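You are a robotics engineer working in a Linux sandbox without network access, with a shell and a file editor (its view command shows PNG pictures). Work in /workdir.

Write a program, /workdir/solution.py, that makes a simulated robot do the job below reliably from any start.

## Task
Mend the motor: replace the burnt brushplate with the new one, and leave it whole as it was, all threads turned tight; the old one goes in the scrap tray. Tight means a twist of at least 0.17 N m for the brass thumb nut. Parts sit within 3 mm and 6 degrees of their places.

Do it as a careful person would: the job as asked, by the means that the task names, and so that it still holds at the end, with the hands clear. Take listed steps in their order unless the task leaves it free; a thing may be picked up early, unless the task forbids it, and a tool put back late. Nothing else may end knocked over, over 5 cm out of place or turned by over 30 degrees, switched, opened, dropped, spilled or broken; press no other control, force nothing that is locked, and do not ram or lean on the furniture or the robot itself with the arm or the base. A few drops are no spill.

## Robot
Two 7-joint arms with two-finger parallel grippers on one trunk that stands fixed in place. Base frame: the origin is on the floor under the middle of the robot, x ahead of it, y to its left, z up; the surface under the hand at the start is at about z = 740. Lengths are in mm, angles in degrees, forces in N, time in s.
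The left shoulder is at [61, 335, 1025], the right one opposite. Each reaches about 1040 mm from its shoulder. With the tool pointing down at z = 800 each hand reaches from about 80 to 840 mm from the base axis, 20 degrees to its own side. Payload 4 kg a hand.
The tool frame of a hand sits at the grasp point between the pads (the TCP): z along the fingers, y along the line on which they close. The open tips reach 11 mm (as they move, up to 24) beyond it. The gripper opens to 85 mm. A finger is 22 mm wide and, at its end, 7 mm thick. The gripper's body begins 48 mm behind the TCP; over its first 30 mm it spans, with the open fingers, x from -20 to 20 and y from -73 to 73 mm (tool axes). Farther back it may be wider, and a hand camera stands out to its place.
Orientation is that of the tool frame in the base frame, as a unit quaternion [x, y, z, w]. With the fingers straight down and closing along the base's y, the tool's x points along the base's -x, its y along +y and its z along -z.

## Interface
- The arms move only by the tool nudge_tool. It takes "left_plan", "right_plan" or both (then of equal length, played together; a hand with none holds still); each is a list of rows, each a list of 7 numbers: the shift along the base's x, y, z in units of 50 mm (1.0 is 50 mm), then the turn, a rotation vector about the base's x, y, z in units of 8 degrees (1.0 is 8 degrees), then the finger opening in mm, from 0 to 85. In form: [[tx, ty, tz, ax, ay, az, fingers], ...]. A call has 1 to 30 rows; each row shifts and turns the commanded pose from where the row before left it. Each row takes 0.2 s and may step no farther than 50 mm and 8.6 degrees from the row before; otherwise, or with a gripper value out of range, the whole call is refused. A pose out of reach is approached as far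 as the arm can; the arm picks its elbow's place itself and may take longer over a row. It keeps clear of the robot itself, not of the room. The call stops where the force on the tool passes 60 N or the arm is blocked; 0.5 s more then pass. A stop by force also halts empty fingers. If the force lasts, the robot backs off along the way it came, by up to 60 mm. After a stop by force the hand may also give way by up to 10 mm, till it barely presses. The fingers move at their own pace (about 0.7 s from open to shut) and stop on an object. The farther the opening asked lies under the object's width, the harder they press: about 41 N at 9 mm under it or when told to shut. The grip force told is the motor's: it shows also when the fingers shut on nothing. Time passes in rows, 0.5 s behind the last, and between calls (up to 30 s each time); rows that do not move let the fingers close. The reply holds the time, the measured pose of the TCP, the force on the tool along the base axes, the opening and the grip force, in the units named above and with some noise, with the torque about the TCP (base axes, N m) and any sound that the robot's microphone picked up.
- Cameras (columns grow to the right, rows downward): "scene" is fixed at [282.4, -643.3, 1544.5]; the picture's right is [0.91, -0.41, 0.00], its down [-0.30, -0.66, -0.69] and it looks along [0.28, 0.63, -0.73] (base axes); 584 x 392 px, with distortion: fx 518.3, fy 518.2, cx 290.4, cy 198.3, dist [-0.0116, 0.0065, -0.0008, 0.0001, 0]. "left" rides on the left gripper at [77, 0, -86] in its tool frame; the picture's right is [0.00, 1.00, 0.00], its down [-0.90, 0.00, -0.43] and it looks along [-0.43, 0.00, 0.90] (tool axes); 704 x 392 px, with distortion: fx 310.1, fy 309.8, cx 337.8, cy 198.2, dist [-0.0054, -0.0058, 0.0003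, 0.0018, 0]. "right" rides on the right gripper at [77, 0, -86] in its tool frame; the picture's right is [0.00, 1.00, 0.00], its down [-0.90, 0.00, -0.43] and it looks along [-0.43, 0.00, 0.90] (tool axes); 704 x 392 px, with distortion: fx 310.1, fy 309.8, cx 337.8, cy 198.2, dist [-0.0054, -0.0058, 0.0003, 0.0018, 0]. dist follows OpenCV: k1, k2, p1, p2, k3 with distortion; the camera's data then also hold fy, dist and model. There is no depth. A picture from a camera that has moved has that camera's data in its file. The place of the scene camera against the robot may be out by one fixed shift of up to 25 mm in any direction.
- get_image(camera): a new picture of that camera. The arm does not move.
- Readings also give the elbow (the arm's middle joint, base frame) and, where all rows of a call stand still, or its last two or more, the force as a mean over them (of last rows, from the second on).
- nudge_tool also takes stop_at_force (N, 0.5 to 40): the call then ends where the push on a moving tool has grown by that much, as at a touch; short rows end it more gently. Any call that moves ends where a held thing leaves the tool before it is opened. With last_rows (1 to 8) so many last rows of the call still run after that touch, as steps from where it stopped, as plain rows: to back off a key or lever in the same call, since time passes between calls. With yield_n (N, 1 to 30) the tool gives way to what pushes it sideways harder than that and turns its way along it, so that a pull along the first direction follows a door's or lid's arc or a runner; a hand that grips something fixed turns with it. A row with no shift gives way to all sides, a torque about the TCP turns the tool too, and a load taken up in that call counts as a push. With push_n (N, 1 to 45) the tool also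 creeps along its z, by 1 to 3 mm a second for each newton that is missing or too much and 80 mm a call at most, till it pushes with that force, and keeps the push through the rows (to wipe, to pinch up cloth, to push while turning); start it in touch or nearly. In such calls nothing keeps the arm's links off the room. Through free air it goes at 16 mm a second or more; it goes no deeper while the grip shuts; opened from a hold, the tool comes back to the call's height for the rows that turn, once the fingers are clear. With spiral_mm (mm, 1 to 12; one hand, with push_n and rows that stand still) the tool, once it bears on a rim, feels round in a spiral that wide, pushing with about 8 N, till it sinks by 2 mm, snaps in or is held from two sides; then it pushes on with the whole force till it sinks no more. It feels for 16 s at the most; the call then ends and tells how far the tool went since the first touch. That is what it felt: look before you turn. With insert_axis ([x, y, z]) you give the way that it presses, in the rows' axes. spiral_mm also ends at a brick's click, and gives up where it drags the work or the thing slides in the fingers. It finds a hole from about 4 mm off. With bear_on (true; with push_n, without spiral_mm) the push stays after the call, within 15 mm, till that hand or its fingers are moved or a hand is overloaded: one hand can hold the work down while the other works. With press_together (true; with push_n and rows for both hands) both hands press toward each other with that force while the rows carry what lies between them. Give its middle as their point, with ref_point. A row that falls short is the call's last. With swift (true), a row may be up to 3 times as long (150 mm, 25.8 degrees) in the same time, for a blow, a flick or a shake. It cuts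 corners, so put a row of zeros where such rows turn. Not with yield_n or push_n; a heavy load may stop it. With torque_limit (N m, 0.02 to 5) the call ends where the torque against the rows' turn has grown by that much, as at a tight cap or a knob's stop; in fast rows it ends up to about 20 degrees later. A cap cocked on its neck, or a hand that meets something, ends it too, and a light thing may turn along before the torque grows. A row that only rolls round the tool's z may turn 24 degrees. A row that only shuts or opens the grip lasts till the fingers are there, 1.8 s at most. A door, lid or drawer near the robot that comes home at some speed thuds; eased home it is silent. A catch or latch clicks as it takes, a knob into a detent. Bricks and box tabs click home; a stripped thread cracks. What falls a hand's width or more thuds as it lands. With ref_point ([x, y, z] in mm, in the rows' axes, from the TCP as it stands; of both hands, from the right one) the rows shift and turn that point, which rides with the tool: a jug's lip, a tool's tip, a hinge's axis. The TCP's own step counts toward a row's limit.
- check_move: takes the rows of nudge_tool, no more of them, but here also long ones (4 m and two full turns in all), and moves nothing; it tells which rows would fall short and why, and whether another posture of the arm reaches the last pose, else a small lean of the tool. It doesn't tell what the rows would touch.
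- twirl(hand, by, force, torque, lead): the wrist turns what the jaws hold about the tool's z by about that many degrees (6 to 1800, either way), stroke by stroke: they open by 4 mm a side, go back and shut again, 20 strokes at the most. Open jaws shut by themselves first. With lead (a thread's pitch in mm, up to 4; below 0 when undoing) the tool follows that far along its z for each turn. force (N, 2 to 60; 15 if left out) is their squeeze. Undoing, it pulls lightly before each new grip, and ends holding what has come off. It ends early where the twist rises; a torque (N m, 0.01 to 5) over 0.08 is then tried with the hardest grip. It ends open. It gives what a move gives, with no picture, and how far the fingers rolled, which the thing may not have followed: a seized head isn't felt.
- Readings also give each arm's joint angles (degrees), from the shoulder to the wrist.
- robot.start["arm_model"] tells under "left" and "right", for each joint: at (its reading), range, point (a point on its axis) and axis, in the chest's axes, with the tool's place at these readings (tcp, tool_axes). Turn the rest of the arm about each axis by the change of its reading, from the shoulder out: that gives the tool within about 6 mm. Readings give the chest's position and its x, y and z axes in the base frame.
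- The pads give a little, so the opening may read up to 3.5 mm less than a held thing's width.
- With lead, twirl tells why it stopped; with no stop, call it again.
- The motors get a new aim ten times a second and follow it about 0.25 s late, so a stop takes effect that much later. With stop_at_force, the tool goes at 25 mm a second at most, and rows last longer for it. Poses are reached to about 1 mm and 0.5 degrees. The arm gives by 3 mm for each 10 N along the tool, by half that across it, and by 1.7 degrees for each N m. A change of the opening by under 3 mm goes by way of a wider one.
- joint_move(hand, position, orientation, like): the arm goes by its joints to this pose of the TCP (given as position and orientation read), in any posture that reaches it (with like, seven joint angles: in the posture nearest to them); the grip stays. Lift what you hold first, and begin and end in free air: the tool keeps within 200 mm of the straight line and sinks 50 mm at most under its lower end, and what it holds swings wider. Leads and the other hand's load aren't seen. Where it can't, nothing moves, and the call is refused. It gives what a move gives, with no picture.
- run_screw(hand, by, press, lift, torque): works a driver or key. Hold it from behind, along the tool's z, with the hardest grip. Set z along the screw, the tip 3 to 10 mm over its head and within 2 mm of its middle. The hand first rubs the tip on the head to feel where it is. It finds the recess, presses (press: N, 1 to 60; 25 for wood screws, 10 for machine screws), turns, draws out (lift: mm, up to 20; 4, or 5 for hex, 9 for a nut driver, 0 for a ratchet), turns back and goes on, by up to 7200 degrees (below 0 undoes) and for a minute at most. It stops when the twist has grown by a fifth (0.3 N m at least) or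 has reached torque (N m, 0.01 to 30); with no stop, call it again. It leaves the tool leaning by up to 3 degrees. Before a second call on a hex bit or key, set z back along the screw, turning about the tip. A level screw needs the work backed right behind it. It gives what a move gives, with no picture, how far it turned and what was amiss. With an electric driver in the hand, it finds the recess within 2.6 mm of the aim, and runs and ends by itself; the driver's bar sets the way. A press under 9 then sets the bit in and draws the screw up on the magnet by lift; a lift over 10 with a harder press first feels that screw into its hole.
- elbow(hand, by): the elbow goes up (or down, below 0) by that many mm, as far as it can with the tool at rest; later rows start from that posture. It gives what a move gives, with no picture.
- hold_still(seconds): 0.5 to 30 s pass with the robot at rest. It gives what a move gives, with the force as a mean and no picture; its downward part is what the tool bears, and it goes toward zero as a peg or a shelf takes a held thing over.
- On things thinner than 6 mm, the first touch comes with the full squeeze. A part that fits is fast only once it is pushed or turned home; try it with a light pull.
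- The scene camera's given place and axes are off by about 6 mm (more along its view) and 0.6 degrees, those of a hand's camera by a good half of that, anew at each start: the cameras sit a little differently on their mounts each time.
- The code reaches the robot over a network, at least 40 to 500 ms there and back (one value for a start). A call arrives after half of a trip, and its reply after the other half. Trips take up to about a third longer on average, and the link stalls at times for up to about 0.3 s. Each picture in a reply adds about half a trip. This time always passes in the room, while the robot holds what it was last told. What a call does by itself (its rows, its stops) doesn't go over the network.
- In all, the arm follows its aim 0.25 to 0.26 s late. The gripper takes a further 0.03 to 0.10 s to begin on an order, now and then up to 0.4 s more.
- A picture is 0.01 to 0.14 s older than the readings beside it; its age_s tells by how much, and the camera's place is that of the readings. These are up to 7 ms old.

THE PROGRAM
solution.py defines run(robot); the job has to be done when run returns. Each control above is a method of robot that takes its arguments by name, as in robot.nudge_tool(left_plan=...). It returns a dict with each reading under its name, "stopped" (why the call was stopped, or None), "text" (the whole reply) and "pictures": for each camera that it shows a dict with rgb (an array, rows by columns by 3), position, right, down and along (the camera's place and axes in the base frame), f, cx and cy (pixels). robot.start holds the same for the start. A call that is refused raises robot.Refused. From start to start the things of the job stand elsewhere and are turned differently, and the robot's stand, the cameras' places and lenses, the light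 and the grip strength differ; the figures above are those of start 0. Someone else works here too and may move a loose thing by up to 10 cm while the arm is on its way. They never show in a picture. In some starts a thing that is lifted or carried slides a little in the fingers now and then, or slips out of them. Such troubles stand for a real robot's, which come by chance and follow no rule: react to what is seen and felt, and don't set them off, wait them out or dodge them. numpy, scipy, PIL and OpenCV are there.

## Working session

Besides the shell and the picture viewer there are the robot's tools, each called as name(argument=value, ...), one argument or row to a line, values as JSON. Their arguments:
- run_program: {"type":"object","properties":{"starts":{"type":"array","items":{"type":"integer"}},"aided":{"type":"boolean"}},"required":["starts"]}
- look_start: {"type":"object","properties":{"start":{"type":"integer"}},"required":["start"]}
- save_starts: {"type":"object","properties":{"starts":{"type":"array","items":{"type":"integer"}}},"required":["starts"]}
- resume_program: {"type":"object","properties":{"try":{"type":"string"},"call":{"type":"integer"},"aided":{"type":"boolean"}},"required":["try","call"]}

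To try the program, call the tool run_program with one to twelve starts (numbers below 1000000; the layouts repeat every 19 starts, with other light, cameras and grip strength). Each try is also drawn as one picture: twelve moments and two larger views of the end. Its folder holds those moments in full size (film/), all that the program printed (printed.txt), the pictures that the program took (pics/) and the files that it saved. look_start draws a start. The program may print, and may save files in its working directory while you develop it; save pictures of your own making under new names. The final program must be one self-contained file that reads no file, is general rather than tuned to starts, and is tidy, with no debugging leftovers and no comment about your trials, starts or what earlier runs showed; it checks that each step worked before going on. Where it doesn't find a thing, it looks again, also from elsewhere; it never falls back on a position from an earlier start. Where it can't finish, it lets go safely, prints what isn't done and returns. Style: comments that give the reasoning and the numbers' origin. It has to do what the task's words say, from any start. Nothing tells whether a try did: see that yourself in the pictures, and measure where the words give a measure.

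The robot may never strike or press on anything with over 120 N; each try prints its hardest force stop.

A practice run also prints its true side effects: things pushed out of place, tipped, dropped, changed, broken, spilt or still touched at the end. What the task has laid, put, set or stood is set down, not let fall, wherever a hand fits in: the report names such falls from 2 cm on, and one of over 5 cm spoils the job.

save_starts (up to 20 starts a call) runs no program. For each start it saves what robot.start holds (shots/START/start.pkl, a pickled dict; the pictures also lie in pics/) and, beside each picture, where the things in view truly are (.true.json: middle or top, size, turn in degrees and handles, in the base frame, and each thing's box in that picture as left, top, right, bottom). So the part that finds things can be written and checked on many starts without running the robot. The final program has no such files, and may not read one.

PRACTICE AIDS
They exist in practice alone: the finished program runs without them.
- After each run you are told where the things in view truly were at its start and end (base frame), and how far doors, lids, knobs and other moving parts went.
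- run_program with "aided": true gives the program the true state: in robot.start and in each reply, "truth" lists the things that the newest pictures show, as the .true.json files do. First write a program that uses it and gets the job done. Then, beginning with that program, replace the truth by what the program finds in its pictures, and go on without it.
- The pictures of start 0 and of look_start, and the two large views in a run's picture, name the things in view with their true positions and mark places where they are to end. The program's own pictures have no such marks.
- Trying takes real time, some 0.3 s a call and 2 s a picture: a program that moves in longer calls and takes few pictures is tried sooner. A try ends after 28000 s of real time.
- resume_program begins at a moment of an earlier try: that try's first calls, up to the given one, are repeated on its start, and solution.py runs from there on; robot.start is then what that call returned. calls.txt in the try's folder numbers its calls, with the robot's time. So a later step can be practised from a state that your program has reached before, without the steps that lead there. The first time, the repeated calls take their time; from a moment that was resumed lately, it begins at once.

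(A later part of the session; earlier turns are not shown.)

run_program(
  starts=[12,0,1,2,3,5,8,9,10,14,16,17],
  aided=true,
)

```text
start 12: the program ran to its end; ended at 457 s after 214 calls; force stops 0; side effects: none; picture: runs/038_start12/film.png
truly, at the start (base frame, mm): new brushplate middle [541.0, 184.0, 747.0], turned -58.0 degrees; motor end cover middle [585.0, -50.0, 831.0], turned -90.0 degrees; brass thumb nut middle [585.0, -12.0, 850.0], turned -90.0 degrees; brass thumb nut middle [585.0, -88.0, 850.0], turned -90.0 degrees; scrap tray top [499.0, -209.0, 744.0], turned -98.0 degrees; scrap tray middle [499.0, -209.0, 752.0], turned -98.0 degrees; white loom lead middle [574.0, -526.0, 744.0]
truly, at the end (base frame, mm): new brushplate middle [541.0, 184.0, 747.0], turned -58.0 degrees; motor end cover middle [585.0, -50.0, 831.0], turned -90.0 degrees; brass thumb nut middle [585.0, -12.0, 850.0], turned -90.0 degrees; brass thumb nut middle [550.0, -255.0, 757.0], turned 19.0 degrees; scrap tray top [504.0, -202.0, 744.0], turned -97.0 degrees; white loom lead middle [574.0, -526.0, 744.0]
0 True 18 []
  drop in [ 509. -251.  744.]
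get: the fingers met something on the way to the right nut
get: there was no room to grip the right nut, so it was drawn aside
get: there was no room to grip the right nut, so it was drawn aside
get: there was no room to grip the right nut, so it was drawn aside
get: there was no room to grip the right nut, so it was drawn aside
get: there was no room to grip the right nut, so it was drawn aside
get: there was no room to grip the right nut, so it was drawn aside
get: the fingers met something on the way to the right nut
1 False 284 []
calls 214 pictures 24 time 456.9

start 0: the program ran to its end; ended at 1060 s after 524 calls; force stops 0; side effects: none; picture: runs/038_start0/film.png
truly, at the start (base frame, mm): new brushplate middle [519.0, 130.0, 747.0], turned -38.0 degrees; motor end cover middle [635.0, -50.0, 831.0], turned -90.0 degrees; brass thumb nut middle [635.0, -12.0, 850.0], turned -90.0 degrees; brass thumb nut middle [635.0, -88.0, 850.0], turned -90.0 degrees; scrap tray top [656.0, -320.0, 744.0], turned -116.0 degrees
truly, at the end (base frame, mm): new brushplate middle [519.0, 130.0, 747.0], turned -38.0 degrees; motor end cover middle [635.0, -50.0, 831.0], turned -90.0 degrees; brass thumb nut middle [635.0, -12.0, 850.0], turned -90.0 degrees; brass thumb nut middle [474.0, -251.0, 752.0], turned -90.0 degrees; scrap tray top [659.0, -318.0, 744.0], turned -117.0 degrees
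0 True 22 []
  drop in [ 616. -296.  744.]
1 True 123 [('r', 180, -55, 105), ('r', 70, -40, 0)]
  drop in [ 601. -319.  744.]
2 True 122 [('r', 180, -55, 105), ('r', 70, -40, 0)]
  drop in [ 711. -318.  744.]
get: the right nut has slipped out of the fingers
3 True 245 [('r', 90, -55, 20), ('r', 70, -40, 0), ('r', 180, -55, 105), ('r', 70, -41, 0)]
drop: right arm stopped in row 7 (right hand): the held thing left the tool
4 True 79 [('r', 70, 30, 11)]
  drop in [ 628. -352.  744.]
5 True 76 [('r', 70, -41, 0)]
  drop in [ 677. -277.  744.]
get: there is no free place for the right nut
get: there is no free place for the right nut
get: there is no free place for the right nut
get: there is no free place for the right nut
get: there is no free place for the right nut
get: there is no free place for the right nut
get: there is no free place for the right nut
get: there is no free place for the right nut
6 False 137 [('r', 70, -55, 1), ('r', 70, -55, 1), ('r', 70, -55, 1), ('r', 70, -55, 1), ('r', 70, -55, 1), ('r', 70, -55, 1), ('r', 70, -55, 1), ('r', 70, -55, 1)]
end: there is no free place for the right nut
calls 524 pictures 54 time 1060.2

start 1: the program ran to its end; ended at 1593 s after 922 calls; force stops 0; side effects: none; picture: runs/038_start1/film.png
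truly, at the start (base frame, mm): new brushplate middle [534.0, 190.0, 747.0], turned -143.0 degrees; motor end cover middle [585.0, 0.0, 831.0], turned -90.0 degrees; brass thumb nut middle [585.0, 38.0, 850.0], turned -90.0 degrees; brass thumb nut middle [585.0, -38.0, 850.0], turned -90.0 degrees; scrap tray top [563.0, -226.0, 744.0], turned -90.0 degrees; scrap tray middle [563.0, -226.0, 752.0], turned -90.0 degrees; white loom lead middle [574.0, -476.0, 744.0]; white loom plug middle [719.0, -410.0, 748.0], turned -90.0 degrees; red loom lead middle [620.0, -511.0, 744.0]
truly, at the end (base frame, mm): new brushplate middle [534.0, 190.0, 747.0], turned -143.0 degrees; motor end cover middle [585.0, 0.0, 831.0], turned -90.0 degrees; brass thumb nut middle [585.0, 38.0, 850.0], turned -90.0 degrees; brass thumb nut middle [445.0, -30.0, 753.0], turned -134.0 degrees; scrap tray top [564.0, -222.0, 744.0], turned -91.0 degrees; white loom lead middle [574.0, -476.0, 744.0]
0 True 19 []
  drop in [ 555. -173.  744.]
get: the right nut has slipped out of the fingers
1 True 139 [('r', 180, -55, 105), ('r', 70, -40, 0)]
  drop out [ 477. -279.  740.]
get: the fingers shut to 0 mm on the right nut
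get: the right nut is not seen where it should be
get: the right nut has slipped out of the fingers
get: right arm stopped in row 6 (right hand): the held thing left the tool
2 True 230 [('r', 180, -55, 105), ('r', 70, -40, 0)]
drop: right arm stopped in row 19 (right hand): the held thing left the tool
get: right arm stopped in row 7 (right hand): the held thing left the tool
3 True 191 [('r', 180, -55, 105), ('r', 70, -40, 0), ('r', 180, -55, 105), ('r', 70, -40, 0)]
  drop out [ 532. -129.  740.]
4 True 113 [('r', 180, -55, 105), ('r', 70, -40, 0)]
  drop base [518.  16. 740.]
5 True 67 [('r', 70, -40, 0)]
  drop in [ 520. -249.  744.]
get: right arm stopped in row 1 (right hand): the held thing left the tool
get: the right nut has slipped out of the fingers
6 True 138 [('r', 70, -40, 0), ('r', 70, -41, 0)]
drop: right arm stopped in row 8 (right hand): the held thing left the tool
7 True 111 [('r', 180, -55, 105), ('r', 70, -40, 0)]
  drop in [ 520. -177.  744.]
8 True 126 [('r', 70, -15, 70), ('r', 90, -55, 5)]
  drop out [ 475. -261.  740.]
9 True 117 [('r', 180, -55, 105), ('r', 70, -41, 0)]
  drop plate [489. 150. 740.]
10 True 72 [('r', 70, -40, 0)]
calls 922 pictures 74 time 1592.9

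start 2: the program ran to its end; ended at 1451 s after 752 calls; force stops 0; side effects: none; picture: runs/038_start2/film.png
truly, at the start (base frame, mm): new brushplate middle [591.0, 251.0, 747.0], turned 69.0 degrees; motor end cover middle [635.0, 50.0, 831.0], turned -90.0 degrees; brass thumb nut middle [635.0, 88.0, 850.0], turned -90.0 degrees; brass thumb nut middle [635.0, 12.0, 850.0], turned -90.0 degrees; scrap tray top [624.0, -188.0, 744.0], turned -89.0 degrees; scrap tray middle [624.0, -188.0, 752.0], turned -89.0 degrees; white loom lead middle [623.0, -426.0, 744.0]; white loom plug middle [769.0, -360.0, 748.0], turned -90.0 degrees
truly, at the end (base frame, mm): new brushplate middle [591.0, 251.0, 747.0], turned 70.0 degrees; motor end cover middle [635.0, 50.0, 831.0], turned -90.0 degrees; brass thumb nut middle [635.0, 88.0, 850.0], turned -90.0 degrees; brass thumb nut middle [475.0, -150.0, 752.0], turned 90.0 degrees; scrap tray top [624.0, -188.0, 744.0], turned -89.0 degrees
off: the right nut has slipped out of the fingers
get: the right nut is not seen where it should be
0 True 130 [('l', 180, -55, 105), ('l', 70, -41, 0)]
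  drop plate [635. 291. 740.]
1 True 118 [('l', 180, -55, 105), ('l', 70, -40, 0)]
drop: left arm stopped in row 7 (left hand): the held thing left the tool
2 True 119 [('l', 90, 30, 30), ('l', 70, -41, 0)]
  drop base [568.  92. 740.]
3 True 119 [('l', 180, -55, 105), ('l', 70, -41, 0)]
  drop plate [527. 253. 740.]
get: the right nut has slipped out of the fingers
4 True 157 [('l', 180, -55, 105), ('l', 90, -55, 5)]
  drop base [598. 138. 740.]
5 True 91 [('l', 70, -41, 0)]
  drop plate [594. 306. 740.]
6 True 167 [('l', 90, 30, 90), ('l', 90, 30, 30), ('l', 70, -55, 1)]
  drop base [626. 141. 740.]
7 True 81 [('l', 70, -41, 0)]
  drop plate [648. 270. 740.]
get: there is no free place for the right nut
get: there is no free place for the right nut
get: there is no free place for the right nut
get: there is no free place for the right nut
get: there is no free place for the right nut
get: there is no free place for the right nut
get: there is no free place for the right nut
get: there is no free place for the right nut
8 False 187 [('l', 70, -55, 1), ('l', 70, -55, 1), ('l', 70, -55, 1), ('l', 70, -55, 1), ('l', 70, -55, 1), ('l', 70, -55, 1), ('l', 70, -55, 1), ('l', 70, -55, 1)]
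end: there is no free place for the right nut
calls 752 pictures 79 time 1450.7

start 3: the program ran to its end; ended at 1051 s after 586 calls; force stops 0; side effects: none; picture: runs/038_start3/film.png
truly, at the start (base frame, mm): new brushplate middle [430.0, 82.0, 747.0], turned -2.0 degrees; motor end cover middle [585.0, -50.0, 831.0], turned -90.0 degrees; brass thumb nut middle [585.0, -12.0, 850.0], turned -90.0 degrees; brass thumb nut middle [585.0, -88.0, 850.0], turned -90.0 degrees; scrap tray top [513.0, -309.0, 744.0], turned -74.0 degrees; scrap tray middle [513.0, -309.0, 752.0], turned -74.0 degrees; white loom lead middle [574.0, -526.0, 744.0]; white loom plug middle [719.0, -460.0, 748.0], turned -90.0 degrees; red loom lead middle [620.0, -561.0, 744.0]; blue loom lead middle [615.0, -604.0, 744.0]; red loom plug middle [718.0, -617.0, 748.0], turned -180.0 degrees; blue loom plug middle [654.0, -682.0, 748.0], turned -180.0 degrees
truly, at the end (base frame, mm): new brushplate middle [430.0, 82.0, 747.0], turned -2.0 degrees; motor end cover middle [585.0, -50.0, 831.0], turned -90.0 degrees; brass thumb nut middle [585.0, -12.0, 850.0], turned -90.0 degrees; brass thumb nut middle [440.0, -369.0, 751.0], turned -63.0 degrees; scrap tray top [516.0, -303.0, 744.0], turned -75.0 degrees; white loom lead middle [574.0, -526.0, 744.0]; scrap tray middle [516.0, -303.0, 752.0], turned -75.0 degrees
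0 True 17 []
  drop in [ 549. -254.  744.]
1 True 146 [('r', 90, -55, 90), ('r', 90, 30, 30), ('r', 70, -41, 0)]
  drop in [ 474. -318.  744.]
2 True 76 [('r', 90, -55, 5)]
  drop plate [364.  89. 740.]
3 True 145 [('r', 90, -55, 89), ('r', 90, 30, 30), ('r', 71, -40, 1)]
  drop in [ 469. -325.  744.]
4 True 60 [('r', 70, -55, 0)]
  drop in [ 514. -353.  744.]
5 True 62 [('r', 70, -40, 0)]
  drop out [ 439. -379.  740.]
get: right arm does not reach [ 429. -369.  784.]
get: right arm does not reach [ 428. -369.  784.]
get: right arm does not reach [ 429. -369.  784.]
get: there was no room to grip the right nut, so it was drawn aside
get: there was no room to grip the right nut, so it was drawn aside
get: there was no room to grip the right nut, so it was drawn aside
get: there is no room for the hand at the right nut
get: there was no room to grip the right nut, so it was drawn aside
6 False 323 []
calls 586 pictures 42 time 1051.2

start 5: the program ran to its end; ended at 843 s after 442 calls; force stops 0; side effects: none; picture: runs/038_start5/film.png
truly, at the start (base frame, mm): new brushplate middle [534.0, 171.0, 747.0], turned -150.0 degrees; motor end cover middle [635.0, -50.0, 831.0], turned -90.0 degrees; brass thumb nut middle [635.0, -12.0, 850.0], turned -90.0 degrees; brass thumb nut middle [635.0, -88.0, 850.0], turned -90.0 degrees; scrap tray top [649.0, -314.0, 744.0], turned -55.0 degrees; scrap tray middle [649.0, -314.0, 752.0], turned -55.0 degrees
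truly, at the end (base frame, mm): new brushplate middle [534.0, 171.0, 747.0], turned -150.0 degrees; motor end cover middle [635.0, -50.0, 831.0], turned -90.0 degrees; brass thumb nut middle [635.0, -12.0, 850.0], turned -90.0 degrees; brass thumb nut middle [596.0, -336.0, 755.0], turned -134.0 degrees; scrap tray top [665.0, -343.0, 744.0], turned -51.0 degrees
0 True 17 []
  drop in [ 573. -298.  744.]
1 True 81 [('r', 90, -55, 5)]
  drop base [ 598. -134.  740.]
2 True 69 [('r', 71, -40, 0)]
  drop out [ 586. -395.  740.]
get: the right nut is not seen where it should be
3 True 173 [('r', 90, -55, 65), ('r', 70, -40, 0), ('r', 70, -41, 0)]
  drop in [ 587. -312.  744.]
get: there was no room to grip the right nut, so it was drawn aside
get: there was no room to grip the right nut, so it was drawn aside
get: there was no room to grip the right nut, so it was drawn aside
get: there was no room to grip the right nut, so it was drawn aside
get: there was no room to grip the right nut, so it was drawn aside
get: there was no room to grip the right nut, so it was drawn aside
get: there was no room to grip the right nut, so it was drawn aside
get: there was no room to grip the right nut, so it was drawn aside
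4 False 306 []
calls 442 pictures 45 time 842.6

start 8: the program ran to its end; ended at 1800 s after 1094 calls; force stops 0; side effects: none; picture: runs/038_start8/film.png
truly, at the start (base frame, mm): new brushplate middle [537.0, 55.0, 747.0], turned 58.0 degrees; motor end cover middle [685.0, -50.0, 831.0], turned -90.0 degrees; brass thumb nut middle [685.0, -12.0, 850.0], turned -90.0 degrees; brass thumb nut middle [685.0, -88.0, 850.0], turned -90.0 degrees; scrap tray top [664.0, -315.0, 744.0], turned -106.0 degrees; scrap tray middle [664.0, -315.0, 752.0], turned -106.0 degrees
truly, at the end (base frame, mm): new brushplate middle [537.0, 55.0, 747.0], turned 58.0 degrees; motor end cover middle [685.0, -50.0, 831.0], turned -90.0 degrees; brass thumb nut middle [685.0, -12.0, 850.0], turned -90.0 degrees; brass thumb nut middle [576.0, -140.0, 753.0], turned -78.0 degrees; scrap tray top [662.0, -321.0, 744.0], turned -104.0 degrees
get: right arm stopped in row 6 (right hand): the held thing left the tool
0 True 134 [('r', 71, 30, 26), ('r', 70, -40, 0)]
  drop out [ 601. -392.  740.]
1 True 75 [('r', 70, -40, 0)]
  drop in [ 621. -323.  744.]
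get: the fingers met something on the way to the right nut
get: there was no room to grip the right nut, so it was drawn aside
get: the fingers shut to 28 mm on the right nut
2 True 203 [('r', 71, -30, 70), ('r', 90, -55, 5)]
  drop base [ 702. -136.  740.]
3 True 72 [('r', 90, -55, 5)]
  drop in [ 678. -284.  744.]
get: right arm stopped in row 5 (right hand): the held thing left the tool
get: right arm stopped in row 6 (right hand): the held thing left the tool
4 True 184 [('r', 70, 30, 11), ('r', 70, -40, 0), ('r', 70, 30, 10)]
  drop in [ 649. -365.  744.]
5 True 153 [('r', 90, -55, 65), ('r', 90, -55, 20), ('r', 70, -41, 0)]
  drop plate [484.  14. 740.]
6 True 105 [('r', 180, -55, 105), ('r', 70, -41, 0)]
  drop in [ 702. -352.  744.]
get: right arm stopped in row 1 (right hand): the held thing left the tool
get: the right nut has slipped out of the fingers
get: right arm stopped in row 1 (right hand): the held thing left the tool
7 True 251 [('r', 70, -41, 0), ('r', 90, -55, 20), ('r', 70, -41, 0), ('r', 70, -55, 30), ('r', 70, -55, 1)]
  drop base [652.  39. 740.]
8 True 65 [('r', 70, -41, 0)]
  drop plate [489.  96. 740.]
9 True 100 [('r', 180, -55, 105), ('r', 70, -40, 0)]
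  drop plate [541.  -7. 740.]
get: right arm stopped in row 6 (right hand): the held thing left the tool
10 True 181 [('r', 70, -55, 46), ('r', 90, -55, 35), ('r', 90, -55, 5)]
calls 1094 pictures 76 time 1800.4

start 9: the program ran to its end; ended at 1406 s after 826 calls; force stops 0; side effects: none; picture: runs/038_start9/film.png
truly, at the start (base frame, mm): new brushplate middle [692.0, 136.0, 747.0], turned 91.0 degrees; motor end cover middle [635.0, 0.0, 831.0], turned -90.0 degrees; brass thumb nut middle [635.0, 38.0, 850.0], turned -90.0 degrees; brass thumb nut middle [635.0, -38.0, 850.0], turned -90.0 degrees; scrap tray top [638.0, -198.0, 744.0], turned -104.0 degrees; scrap tray middle [638.0, -198.0, 752.0], turned -104.0 degrees
truly, at the end (base frame, mm): new brushplate middle [692.0, 136.0, 747.0], turned 91.0 degrees; motor end cover middle [635.0, 0.0, 831.0], turned -90.0 degrees; brass thumb nut middle [635.0, 38.0, 850.0], turned -90.0 degrees; brass thumb nut middle [495.0, -30.0, 753.0], turned 168.0 degrees; scrap tray top [638.0, -198.0, 744.0], turned -104.0 degrees
0 True 19 []
  drop plate [674. 198. 740.]
get: the right nut has slipped out of the fingers
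1 True 107 [('l', 70, -40, 0)]
  drop base [564.  58. 740.]
2 True 104 [('l', 180, -55, 105), ('l', 70, -40, 0)]
  drop base [675.  89. 740.]
get: there was no room to grip the right nut, so it was drawn aside
get: there was no room to grip the right nut, so it was drawn aside
3 True 261 [('l', 70, -55, 15), ('l', 90, -55, 5)]
  drop base [568. -32. 740.]
4 True 64 [('l', 71, -40, 0)]
  drop out [ 561. -145.  740.]
get: left arm stopped in row 1 (left hand): the held thing left the tool
5 True 103 [('l', 70, -40, 0), ('l', 90, -55, 5)]
  drop plate [632. 165. 740.]
6 True 58 [('l', 70, -41, 0)]
  drop base [562.  41. 740.]
7 True 65 [('l', 70, 30, 10)]
  drop base [562. -33. 740.]
8 True 64 [('l', 70, -41, 0)]
drop: left arm stopped in row 16 (left hand): the held thing left the tool
get: the right nut has slipped out of the fingers
get: left arm stopped in row 1 (left hand): the held thing left the tool
9 True 200 [('l', 90, -55, 5), ('l', 180, -55, 105), ('l', 70, -40, 0), ('l', 70, -55, 1)]
  drop base [595.  89. 740.]
10 True 70 [('l', 70, -41, 0)]
calls 826 pictures 73 time 1406.2

start 10: the program ran to its end; ended at 1589 s after 970 calls; force stops 0; side effects: none; picture: runs/038_start10/film.png
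truly, at the start (base frame, mm): new brushplate middle [616.0, 258.0, 747.0], turned 59.0 degrees; motor end cover middle [535.0, 100.0, 831.0], turned -90.0 degrees; brass thumb nut middle [535.0, 138.0, 850.0], turned -90.0 degrees; brass thumb nut middle [535.0, 62.0, 850.0], turned -90.0 degrees; scrap tray top [589.0, -69.0, 744.0], turned -86.0 degrees
truly, at the end (base frame, mm): new brushplate middle [616.0, 258.0, 747.0], turned 59.0 degrees; motor end cover middle [535.0, 100.0, 831.0], turned -90.0 degrees; brass thumb nut middle [535.0, 138.0, 850.0], turned -90.0 degrees; brass thumb nut middle [425.0, 9.0, 753.0], turned -141.0 degrees; scrap tray top [590.0, -86.0, 744.0], turned -86.0 degrees; white loom lead middle [523.0, -376.0, 744.0]; blue loom lead middle [564.0, -454.0, 744.0]; red loom lead middle [570.0, -412.0, 744.0]; blue loom plug middle [604.0, -532.0, 748.0], turned 180.0 degrees
0 True 17 []
  drop base [466.  71. 740.]
1 True 66 [('l', 70, -40, 0)]
  drop base [464.  67. 740.]
2 True 62 [('l', 71, -40, 0)]
  drop base [505. 190. 740.]
get: the right nut has slipped out of the fingers
get: left arm stopped in row 1 (left hand): the held thing left the tool
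3 True 229 [('l', 70, -40, 0), ('l', 70, -55, 16), ('l', 70, -55, 0), ('l', 90, -55, 5)]
  drop plate [556. 260. 740.]
4 True 115 [('l', 70, -29, 71), ('l', 90, -55, 5)]
  drop base [469.  54. 740.]
get: the fingers shut to 0 mm on the right nut
get: the right nut is not seen where it should be
5 True 140 [('l', 180, -55, 105), ('l', 70, -41, 0)]
  drop base [468. 131. 740.]
get: left arm stopped in row 1 (left hand): the held thing left the tool
get: left arm stopped in row 8 (left hand): the held thing left the tool
6 True 203 [('l', 180, -55, 105), ('l', 70, -41, 0), ('l', 180, -55, 105), ('l', 90, -55, 5)]
  drop base [533. 187. 740.]
7 True 70 [('l', 70, -40, 0)]
  drop base [571.  11. 740.]
get: the fingers met something on the way to the right nut
get: left arm stopped in row 6 (left hand): the held thing left the tool
get: the fingers met something on the way to the right nut
get: the fingers met something on the way to the right nut
get: there was no room to grip the right nut, so it was drawn aside
get: there was no room to grip the right nut, so it was drawn aside
get: there was no room to grip the right nut, so it was drawn aside
8 True 283 [('l', 70, 1, 69), ('l', 90, -55, 5)]
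  drop base [466.  45. 740.]
9 True 62 [('l', 90, -55, 5)]
  drop base [463.  45. 740.]
10 True 63 [('l', 70, -41, 0)]
calls 970 pictures 77 time 1589.0

start 14: the program ran to its end; ended at 719 s after 405 calls; force stops 0; side effects: none; picture: runs/038_start14/film.png
truly, at the start (base frame, mm): new brushplate middle [441.0, 114.0, 747.0], turned 163.0 degrees; motor end cover middle [535.0, -50.0, 831.0], turned -90.0 degrees; brass thumb nut middle [535.0, -12.0, 850.0], turned -90.0 degrees; brass thumb nut middle [535.0, -88.0, 850.0], turned -90.0 degrees; scrap tray top [608.0, -300.0, 744.0], turned -86.0 degrees; scrap tray middle [608.0, -300.0, 752.0], turned -86.0 degrees; white loom plug middle [669.0, -460.0, 748.0], turned -90.0 degrees; white loom lead middle [524.0, -526.0, 744.0]; motor leaflet middle [757.0, 49.0, 873.0], turned -89.0 degrees; red loom lead middle [570.0, -561.0, 744.0]
truly, at the end (base frame, mm): new brushplate middle [441.0, 114.0, 747.0], turned 163.0 degrees; motor end cover middle [535.0, -50.0, 831.0], turned -90.0 degrees; brass thumb nut middle [535.0, -12.0, 850.0], turned -90.0 degrees; brass thumb nut middle [562.0, -263.0, 755.0], turned -130.0 degrees; scrap tray top [607.0, -297.0, 744.0], turned -83.0 degrees; white loom lead middle [524.0, -526.0, 744.0]; red loom lead middle [570.0, -561.0, 744.0]; blue loom lead middle [565.0, -604.0, 744.0]
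0 True 17 []
  drop base [509.  37. 740.]
get: the right nut has slipped out of the fingers
get: right arm stopped in row 6 (right hand): the held thing left the tool
1 True 102 [('r', 71, -41, 0), ('r', 70, -41, 0)]
  drop plate [382.  94. 740.]
2 True 100 [('r', 180, -55, 105), ('r', 70, -41, 0)]
  drop out [ 612. -389.  740.]
3 True 68 [('r', 70, -41, 0)]
  drop in [ 567. -252.  744.]
get: the fingers met something on the way to the right nut
get: there was no room to grip the right nut, so it was drawn aside
get: there was no room to grip the right nut, so it was drawn aside
get: the fingers met something on the way to the right nut
get: the fingers met something on the way to the right nut
get: there was no room to grip the right nut, so it was drawn aside
get: there was no room to grip the right nut, so it was drawn aside
get: there was no room to grip the right nut, so it was drawn aside
4 False 245 []
calls 405 pictures 35 time 719.1

start 16: the program ran to its end; ended at 1192 s after 672 calls; force stops 0; side effects: none; picture: runs/038_start16/film.png
truly, at the start (base frame, mm): new brushplate middle [541.0, 167.0, 747.0], turned -116.0 degrees; motor end cover middle [685.0, -50.0, 831.0], turned -90.0 degrees; brass thumb nut middle [685.0, -12.0, 850.0], turned -90.0 degrees; brass thumb nut middle [685.0, -88.0, 850.0], turned -90.0 degrees; scrap tray top [658.0, -313.0, 744.0], turned -107.0 degrees
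truly, at the end (base frame, mm): new brushplate middle [541.0, 167.0, 747.0], turned -116.0 degrees; motor end cover middle [685.0, -50.0, 831.0], turned -90.0 degrees; brass thumb nut middle [685.0, -12.0, 850.0], turned -90.0 degrees; brass thumb nut middle [575.0, -140.0, 753.0], turned 156.0 degrees; scrap tray top [656.0, -312.0, 744.0], turned -108.0 degrees
0 True 18 []
  drop in [ 695. -358.  744.]
1 True 121 [('r', 180, -55, 105), ('r', 70, -41, 0)]
  drop in [ 683. -267.  744.]
2 True 78 [('r', 70, -41, 0)]
  drop in [ 628. -348.  744.]
3 True 115 [('r', 180, -55, 105), ('r', 70, -41, 0)]
  drop in [ 624. -253.  744.]
4 True 63 [('r', 70, -40, 0)]
  drop out [ 560. -301.  740.]
5 True 116 [('r', 90, -55, 65), ('r', 90, -55, 5)]
  drop out [ 628. -400.  740.]
6 True 77 [('r', 70, -41, 0)]
  drop base [ 729. -137.  740.]
7 True 79 [('r', 70, -41, 0)]
  drop base [612. -41. 740.]
8 True 68 [('r', 71, -41, 0)]
  drop base [ 613. -105.  740.]
9 True 61 [('r', 70, -40, 0)]
  drop plate [480. 193. 740.]
10 True 106 [('r', 180, -55, 105), ('r', 70, -41, 0)]
calls 672 pictures 48 time 1192.0

start 17: the program ran to its end; ended at 1520 s after 900 calls; force stops 0; side effects: none; picture: runs/038_start17/film.png
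truly, at the start (base frame, mm): new brushplate middle [658.0, 203.0, 747.0], turned -120.0 degrees; motor end cover middle [585.0, 0.0, 831.0], turned -90.0 degrees; brass thumb nut middle [585.0, 38.0, 850.0], turned -90.0 degrees; brass thumb nut middle [585.0, -38.0, 850.0], turned -90.0 degrees; scrap tray top [551.0, -255.0, 744.0], turned -55.0 degrees; scrap tray middle [551.0, -255.0, 752.0], turned -55.0 degrees
truly, at the end (base frame, mm): new brushplate middle [658.0, 203.0, 747.0], turned -120.0 degrees; motor end cover middle [585.0, 0.0, 831.0], turned -90.0 degrees; brass thumb nut middle [585.0, 38.0, 850.0], turned -90.0 degrees; brass thumb nut middle [565.0, -198.0, 755.0], turned 165.0 degrees; scrap tray top [550.0, -259.0, 744.0], turned -63.0 degrees; white loom lead middle [574.0, -476.0, 744.0]
0 True 18 []
  drop in [ 573. -299.  744.]
get: the right nut is not seen where it should be
1 True 160 [('r', 70, -41, 0), ('r', 180, -55, 105), ('r', 70, -40, 0)]
  drop out [ 599. -340.  740.]
get: the fingers shut to 0 mm on the right nut
2 True 146 [('r', 180, -55, 105), ('r', 70, -40, 0)]
  drop base [518.  36. 740.]
3 True 154 [('r', 90, -46, 90), ('r', 90, 30, 30), ('r', 70, -41, 0)]
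  drop base [510.  33. 740.]
4 True 57 [('r', 70, -40, 0)]
  drop in [ 512. -257.  744.]
5 True 102 [('r', 90, -55, 20), ('r', 70, -40, 0)]
  drop in [ 537. -207.  744.]
get: right arm stopped in row 4 (right hand): the held thing left the tool
6 True 57 [('r', 70, -55, 1)]
  drop in [ 527. -209.  744.]
get: the fingers met something on the way to the right nut
get: there was no room to grip the right nut, so it was drawn aside
get: right arm stopped in row 6 (right hand): the held thing left the tool
7 True 153 [('r', 70, 30, 11)]
  drop base [628. -92. 740.]
8 True 75 [('r', 70, -40, 0)]
  drop in [ 582. -272.  744.]
9 True 112 [('r', 180, -55, 105), ('r', 70, -40, 0)]
  drop in [ 550. -193.  744.]
get: the fingers met something on the way to the right nut
get: the fingers met something on the way to the right nut
get: there was no room to grip the right nut, so it was drawn aside
get: there was no room to grip the right nut, so it was drawn aside
get: the fingers met something on the way to the right nut
get: there was no room to grip the right nut, so it was drawn aside
get: the fingers met something on the way to the right nut
get: there was no room to grip the right nut, so it was drawn aside
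10 False 215 []
calls 900 pictures 71 time 1520.1
```

```bash
cd /workdir && ls && wc -l src/*.py && cat build.sh && cat lg.sh lg2.sh
```

```text
__pycache__
body.py
build.sh
ed.py
fallen.pkl
final.py
final_030.py
final_035.py
fixes.pkl
groups.pkl
lg.sh
lg2.sh
lib0.py
mont.py
nutres.pkl
ortho0.py
pics
runs
shots
solution.py
src
src_014
src_017
src_021
src_025
src_029
src_032
src_034
src_035
start0
t1.py
t10.py
t11.py
t12.py
t13.py
t14.py
t15.py
t16.py
t17.py
t18.py
t19.py
t2.py
t20.py
t21.py
t22.py
t23.py
t24.py
t25.py
t26.py
t27.py
t28.py
t29.py
t3.py
t30.py
t31.py
t32.py
t33.py
t34.py
t35.py
t36.py
t37.py
t38.py
t39.py
t4.py
t40.py
t41.py
t42.py
t43.py
t44.py
t45.py
t46.py
t47.py
t48.py
t49.py
t5.py
t50.py
t51.py
t52.py
t53.py
t54.py
t55.py
t56.py
t57.py
t58.py
t6.py
t7.py
t8.py
t9.py
v
vlib.py
   284 src/arm.py
    30 src/collect.py
    92 src/dev.py
    24 src/exp1.py
    19 src/exp2.py
    39 src/exp3.py
    24 src/exp4.py
    31 src/exp5.py
    56 src/exp6.py
    55 src/exp7.py
    35 src/exp8.py
    44 src/exp9.py
    25 src/head.py
   984 src/job.py
   252 src/parts.py
   276 src/vision.py
  2270 total
#!/bin/bash
cd /workdir
cat src/head.py src/arm.py <(echo; echo) src/vision.py <(echo; echo) src/parts.py <(echo; echo) src/job.py > final.py
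if [ "$1" = final ]; then cp final.py solution.py; else cat final.py src/dev.py $1 > solution.py; fi
python3 -m py_compile solution.py && wc -l solution.py
#!/bin/bash
# lg.sh RUN FROM TO : compact log between call numbers
awk -v a=$2 -v b=$3 '{n=$0; sub(/^\[ */,"",n); n=n+0; if (n>=a && n<=b) print}' runs/$1/log.txt | sed -E 's/stopped in row/STOP/; s/\((right|left) hand\): the force on the tool changed by as much as was asked//; s/ J7 \[[^]]*\]//; s/\{.stop_at_force.: ([0-9.]+)\}/f\1/; s/ +/ /g' | { if [ "$4" = T ]; then cat; else sed -E 's/ T \[[^]]*\]//'; fi; } | cut -c1-${5:-230}
#!/bin/bash
# lg2.sh RUN PATTERN N : the N lines before the first match
grep -m${4:-1} -B$3 "$2" runs/$1/log.txt | sed -E 's/stopped in row/STOP/; s/\((right|left) hand\): the force on the tool changed by as much as was asked//; s/\{.stop_at_force.: ([0-9.]+)\}/f\1/; s/ T \[[^]]*\]//; s/ +/ /g' | cut -c1-260
```

```bash
cd /workdir && cat src/head.py src/arm.py
```

```text
"""Replaces the burnt brushplate of a motor that stands on the bench.

From the top the motor holds two brass thumb nuts, the cover, an insulating disc and the
brushplate, all threaded over two studs and the shaft. One arm takes them off and sets them
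on the table, lays the burnt plate in the scrap tray and builds the motor up again round the
new one. The other arm only helps with what lies out of the first one's reach.

The holes leave about a millimetre of play, less than a hand camera is off on its mount. So
the camera is first calibrated on the nuts, and each part is measured again in the fingers
before it goes down. Parts are found by fitting edge models of them to the pictures.

Each step is checked by sight or by touch, and begun again if it did not work. A part that has
been moved or has slipped out is looked for, taken as it lies and set upright again first.

Lengths are in mm, angles in degrees, forces in N; places are in the base frame.
"""
import itertools
import re

import cv2
import numpy as np
from scipy.optimize import least_squares
from scipy.spatial.transform import Rotation


# --------------------------------------------------------------------------- arms

class Trouble(Exception):
    """A step did not work; the message says what was seen or felt."""


def wrap(angle, period=360.0):
    return (angle + period / 2) % period - period / 2


def heading(degrees):
    return np.array([np.cos(np.radians(degrees)), np.sin(np.radians(degrees)), 0.0])


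def bearing(vector):
    return np.degrees(np.arctan2(vector[1], vector[0]))


def up(mm):
    return np.array([0.0, 0.0, mm])


def at_height(point, z):
    return np.array([point[0], point[1], z], float)


def flat_distance(a, b):
    return float(np.hypot(a[0] - b[0], a[1] - b[1]))


FINGERS_DOWN = Rotation.from_quat([0, 1, 0, 0])


def attitude(yaw, pitch=0.0, roll=0.0):
    """Tool orientation. At yaw 0 the camera is on the robot's side of the hand;
    a positive pitch leans the fingertips away from the camera."""
    return Rotation.from_euler('ZYX', [yaw, -pitch, roll], degrees=True) * FINGERS_DOWN


def leaning(tilt, direction):
    """The turn that tips the vertical towards a heading."""
    return Rotation.from_rotvec(tilt * heading(direction + 90), degrees=True)


def angles_of(orientation):
    return (orientation * FINGERS_DOWN.inv()).as_euler('ZYX', degrees=True) * [1, -1, 1]


def angles_near(orientation, yaw):
    """The same with the yaw counted on through whole turns, to lie near the given one."""
    angles = angles_of(orientation)
    angles[0] = yaw + wrap(angles[0] - yaw)
    return angles


def tip_reach(opening):
    """How far the fingertips stand out beyond the TCP (felt on a flat surface)."""
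    return float(np.interp(opening, [12, 25, 31, 50, 68, 85], [24.3, 23.8, 23.1, 20.9, 16.7, 10.6]))


class Arm:
    """One arm, steered by absolute poses. Rows count from the commanded pose, which each move
    misses by a new small error. Correcting a single miss would only carry it into the next
    move, so the commanded pose is tracked here and drawn towards the readings by degrees."""

    WRIST = 309.5       # wrist centre behind the TCP (arm model)
    SPAN = 728.0        # shoulder to wrist centre: 735 at full stretch, less a margin
    POSTURE = (14, 12, -25, 80, 5, 89, 145)     # elbow up, forearm inwards, fingers down
    FAST_MISS, SLOW_MISS = 1.4, 0.4     # scatter of the readings after a free and a feeling move

    def __init__(self, robot, name):
        self.robot, self.name = robot, name
        self.side = 1 if name == 'left' else -1
        self.shoulder = np.array([60.0, 335.0 * self.side, 1025.0])
        self.reply = robot.start
        self.opening = 85.0
        self.aim, self.doubt = self.position, self.FAST_MISS ** 2
        self.angles = angles_near(self.orientation, self.wound_yaw())
        self.model, self.stuck = robot.start['arm_model'][name], False
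        self.shifts, self.mount_fix, self.calibrated = [], np.zeros(6), False
        self.load = None        # the part between the fingers

    def read(self, key):
        return np.array(self.reply[f'{self.name}_{key}'], float)

    @property
    def position(self):
        return self.read('position')

    @property
    def orientation(self):
        return Rotation.from_quat(self.read('orientation'))

    @property
    def gap(self):
        return float(self.read('finger_gap'))

    @property
    def yaw(self):
        return self.angles[0]

    def carried(self, part):
        """The pose of the held part."""
        return Pose(self.position, self.orientation) * part.held

    def spare_reach(self, point, angles=(0.0,)):
        wrist = point - self.WRIST * attitude(*angles).apply([0, 0, 1])
        return self.SPAN - np.linalg.norm(wrist - self.shoulder)

    def within_reach(self, point):
        """The point, drawn in towards the shoulder as far as an upright hand needs it."""
        rise = point[2] + self.WRIST - self.shoulder[2]
        most = np.sqrt(self.SPAN ** 2 - rise ** 2)
        out = np.array(point, float) - at_height(self.shoulder, point[2])
        return point - out * max(0.0, 1 - most / np.linalg.norm(out))

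    def wound_yaw(self):
        """The hand's yaw as the last joint tells it, which reads about 170 at the arm's bearing."""
        return bearing(self.aim - self.shoulder) + self.side * (170 - self.read('joint angles')[6])

    def yaw_range(self, point):
        """Yaws that keep the last joint inside its +-175 degrees; the elbow gives way near the ends."""
        ends = bearing(point - self.shoulder) + self.side * np.array([6.0, 328.0])
        return ends.min(), ends.max()

    def unwound(self, yaw, point):
        """The same heading as a yaw inside the wrist's range, or None."""
        low, high = self.yaw_range(point)
        yaw = low + (yaw - low) % 360
        return yaw if yaw <= high else None

    def easy_yaw(self, point):
        """The yaw nearest to 'camera towards the robot' that the wrist allows."""
        return float(np.clip(0.0, *self.yaw_range(point)))

    def adopt_reading(self):
        self.aim, self.angles, self.doubt = self.position, angles_near(self.orientation, self.yaw), 1.0

    def track(self, scatter):
        """A Kalman step; `doubt` is the variance of the tracked pose, and grows with each move."""
        self.doubt += 0.15 ** 2
        gain = self.doubt / (self.doubt + scatter ** 2)
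        self.aim, self.doubt = self.aim + gain * (self.position - self.aim), self.doubt * (1 - gain)

    def plan(self, poses):
        """The rows that go through these (position, angles, opening) poses."""
        rows = []
        for (p0, a0, _), (p1, a1, opening) in zip([(self.aim, self.angles, None)] + poses, poses):
            turn = (attitude(*a1) * attitude(*a0).inv()).as_rotvec(degrees=True)
            rows.append([float(x) for x in (*np.round((p1 - p0) / 50, 9), *np.round(turn / 8, 9), opening)])
        return {self.name + '_plan': rows}

    def play(self, poses, **options):
        """Goes through the poses, one a row. Returns why it stopped early, or None."""
        for first in range(0, len(poses), 30):
            batch = poses[first:first + 30]
            path = [(self.aim, self.angles, self.opening)] + batch
            self.reply = self.robot.nudge_tool(**self.plan(batch), **options)
            stopped = self.reply['stopped']
            row = re.search(r'row (\d+)', stopped or '')
            last = min(int(row.group(1)), len(batch)) if row else len(batch)
            self.aim, self.angles, self.opening = path[last]
            if not stopped:
                continue
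            # The reply tells where the commanded pose is left: on the row's line, or at the reading.
            step = self.aim - path[last - 1][0]
            if "row's line" in stopped and step.any():
                self.aim = self.aim + step * ((self.position - self.aim) @ step) / (step @ step)
            else:
                self.adopt_reading()
            return stopped.split(';')[0]
        return None

    def line(self, to=None, yaw=None, pitch=0.0, roll=0.0, opening=None, step=45.0):
        """Poses of a straight move; without a yaw the orientation stays."""
        to = self.aim if to is None else np.array(to, float)
        angles = self.angles if yaw is None else np.array([yaw, pitch, roll], float)
        count = int(np.ceil(max(1.0, np.linalg.norm(to - self.aim) / step,
                                np.abs(angles - self.angles).sum() / 8.4)))
        return [(self.aim + (to - self.aim) * k, self.angles + (angles - self.angles) * k,
                 self.opening if opening is None else opening) for k in np.arange(1, count + 1) / count]

    def can_go(self, points, angles):
        poses = [(point, angles, self.opening) for point in points]
        return 'fall short' not in self.robot.check_move(**self.plan(poses))['text']

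    def go(self, to=None, yaw=None, pitch=0.0, roll=0.0, opening=None, step=45.0):
        """A move through free air, checked against the readings."""
        poses = self.line(to, yaw, pitch, roll, opening, step)
        goal, angles, opening = poses[-1]
        for _ in range(3):
            stopped = self.play(poses + poses[-1:])
            if stopped:
                raise Trouble(f'{self.name} arm {stopped}')
            askew = np.degrees((self.orientation * attitude(*angles).inv()).magnitude())
            if np.linalg.norm(self.position - goal) < 5 * self.FAST_MISS and askew < 2:
                self.track(self.FAST_MISS)
                return
            self.rest(2)
            self.adopt_reading()
            if np.linalg.norm(self.read('wrist_force')) > 10:
                raise Trouble(f'{self.name} arm meets something at {np.round(self.position)}')
            poses = self.line(goal, *angles, opening, step)
        self.stuck = True
        raise Trouble(f'{self.name} arm does not reach {np.round(goal)}')

    def is_contorted(self):
        """With the shoulder turned over backwards, the first joint runs into its end on the way
        inwards. After leaning, the wrist may come back flipped: the last joint is then half a turn out."""
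        first, second = self.read('joint angles')[:2]
        return self.stuck or abs(first) > 100 or second < -5 or abs(self.yaw - self.wound_yaw()) > 60

    def tool_at(self, joints):
        """The tool's pose at these joint angles, by the arm model."""
        model = self.model
        tool = Pose(model['tcp'], Rotation.from_matrix(np.transpose(model['tool_axes'])))
        for point, axis, change in list(zip(model['point'], model['axis'], joints - model['at']))[::-1]:
            turn = Rotation.from_rotvec(np.multiply(axis, change), degrees=True)
            tool = Pose(point - turn.apply(point), turn) * tool
        return Pose(self.reply['chest position'], Rotation.from_matrix(np.transpose(self.reply['chest axes']))) * tool

    def unwind(self):
        """Goes into the usual posture. A flipped wrist follows the upper joints, and turns over
        while it is nearly straight. The steps are small, since wide swings would be refused."""
        now, usual = self.read('joint angles'), self.POSTURE
        turn_over = [[*usual[:4], *now[4:]], [*usual[:4], now[4], -10, now[6]], [*usual[:5], 10, usual[6]]]
        way = np.array([now, *(turn_over if now[5] < 0 else []), usual])
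        for a, b in zip(way, way[1:]):
            for joints in np.linspace(a, b, int(np.abs(b - a).max() / 45) + 2)[1:]:
                tool = self.tool_at(joints)
                self.reply = self.robot.joint_move(hand=self.name, position=tool.origin.tolist(),
                                                   orientation=tool.turn.as_quat().tolist(), like=joints.tolist())
                self.adopt_reading()
        self.angles, self.stuck = angles_near(self.orientation, self.wound_yaw()), False

    def rest(self, rows=2, opening=None):
        """Stands still; the reply's force is then a mean."""
        self.play([(self.aim, self.angles, self.opening if opening is None else opening)] * rows)

    def feel(self, to, force, step=2.0):
        """A slow straight move that ends at a touch. Tells whether there was one."""
        stopped = self.play(self.line(to, step=step), stop_at_force=force)
        if stopped and 'force' not in stopped:
            raise Trouble(f'{self.name} arm {stopped}')
        if np.linalg.norm(self.read('wrist_force')) < 2.5:      # more would bend the arm
            self.track(self.SLOW_MISS)
        return bool(stopped)

    def twirl(self, by, torque):
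        """Turns a nut with the hardest grip, and ends open. Tells whether the torque was reached."""
        self.reply = self.robot.twirl(hand=self.name, by=by, force=40, torque=torque, lead=float(np.sign(by)) * PITCH)
        self.adopt_reading()
        self.opening = self.gap
        return 'rose to the torque' in self.reply['text']

    def view(self, picture):
        """A picture of this hand's camera, in the frame of the arm's readings. The camera's
        given place differs from these by a fixed shift, which each picture measures anew."""
        self.shifts.append(self.position - tool_by_camera(picture).origin)
        return View(picture, self.gap, np.mean(self.shifts, axis=0), self.mount_fix)

    def look(self):
        return self.view(self.robot.get_image(camera=self.name)['pictures'][self.name])

    def calibrate(self, views, sightings, marks, pose):
        """Fits the camera's mount to the pixels at which the same marks, of a part at a known
        height, were seen with the hand at several yaws. Returns the part's pose."""
        shift = np.mean(self.shifts, axis=0)
        views = [View(view.source, None, shift) for view in views]
        # The mount is good to about 3 mm and 0.4 degrees, a mark to about 0.2 pixels.
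        prior = 0.2 / np.array([3, 3, 5, 0.4, 0.4, 0.4])

        def misfit(x):
            place = pose.nudged([x[6], x[7], 0, 0, 0, x[8]])
            for view in views:
                view.correct(x[:6])
            gaps = [view.project(place(marks)) - pixels for view, pixels in zip(views, sightings)]
            return np.concatenate([x[:6] * prior, np.ravel(gaps)])

        best = least_squares(misfit, least_squares(misfit, np.zeros(9)).x, loss='soft_l1', f_scale=0.5)
        if np.percentile(np.abs(best.fun[6:]), 80) > 1.0:
            raise Trouble(f'the pictures of the {self.name} camera disagree')
        self.mount_fix, self.calibrated = best.x[:6], True
        return pose.nudged([best.x[6], best.x[7], 0, 0, 0, best.x[8]])
```

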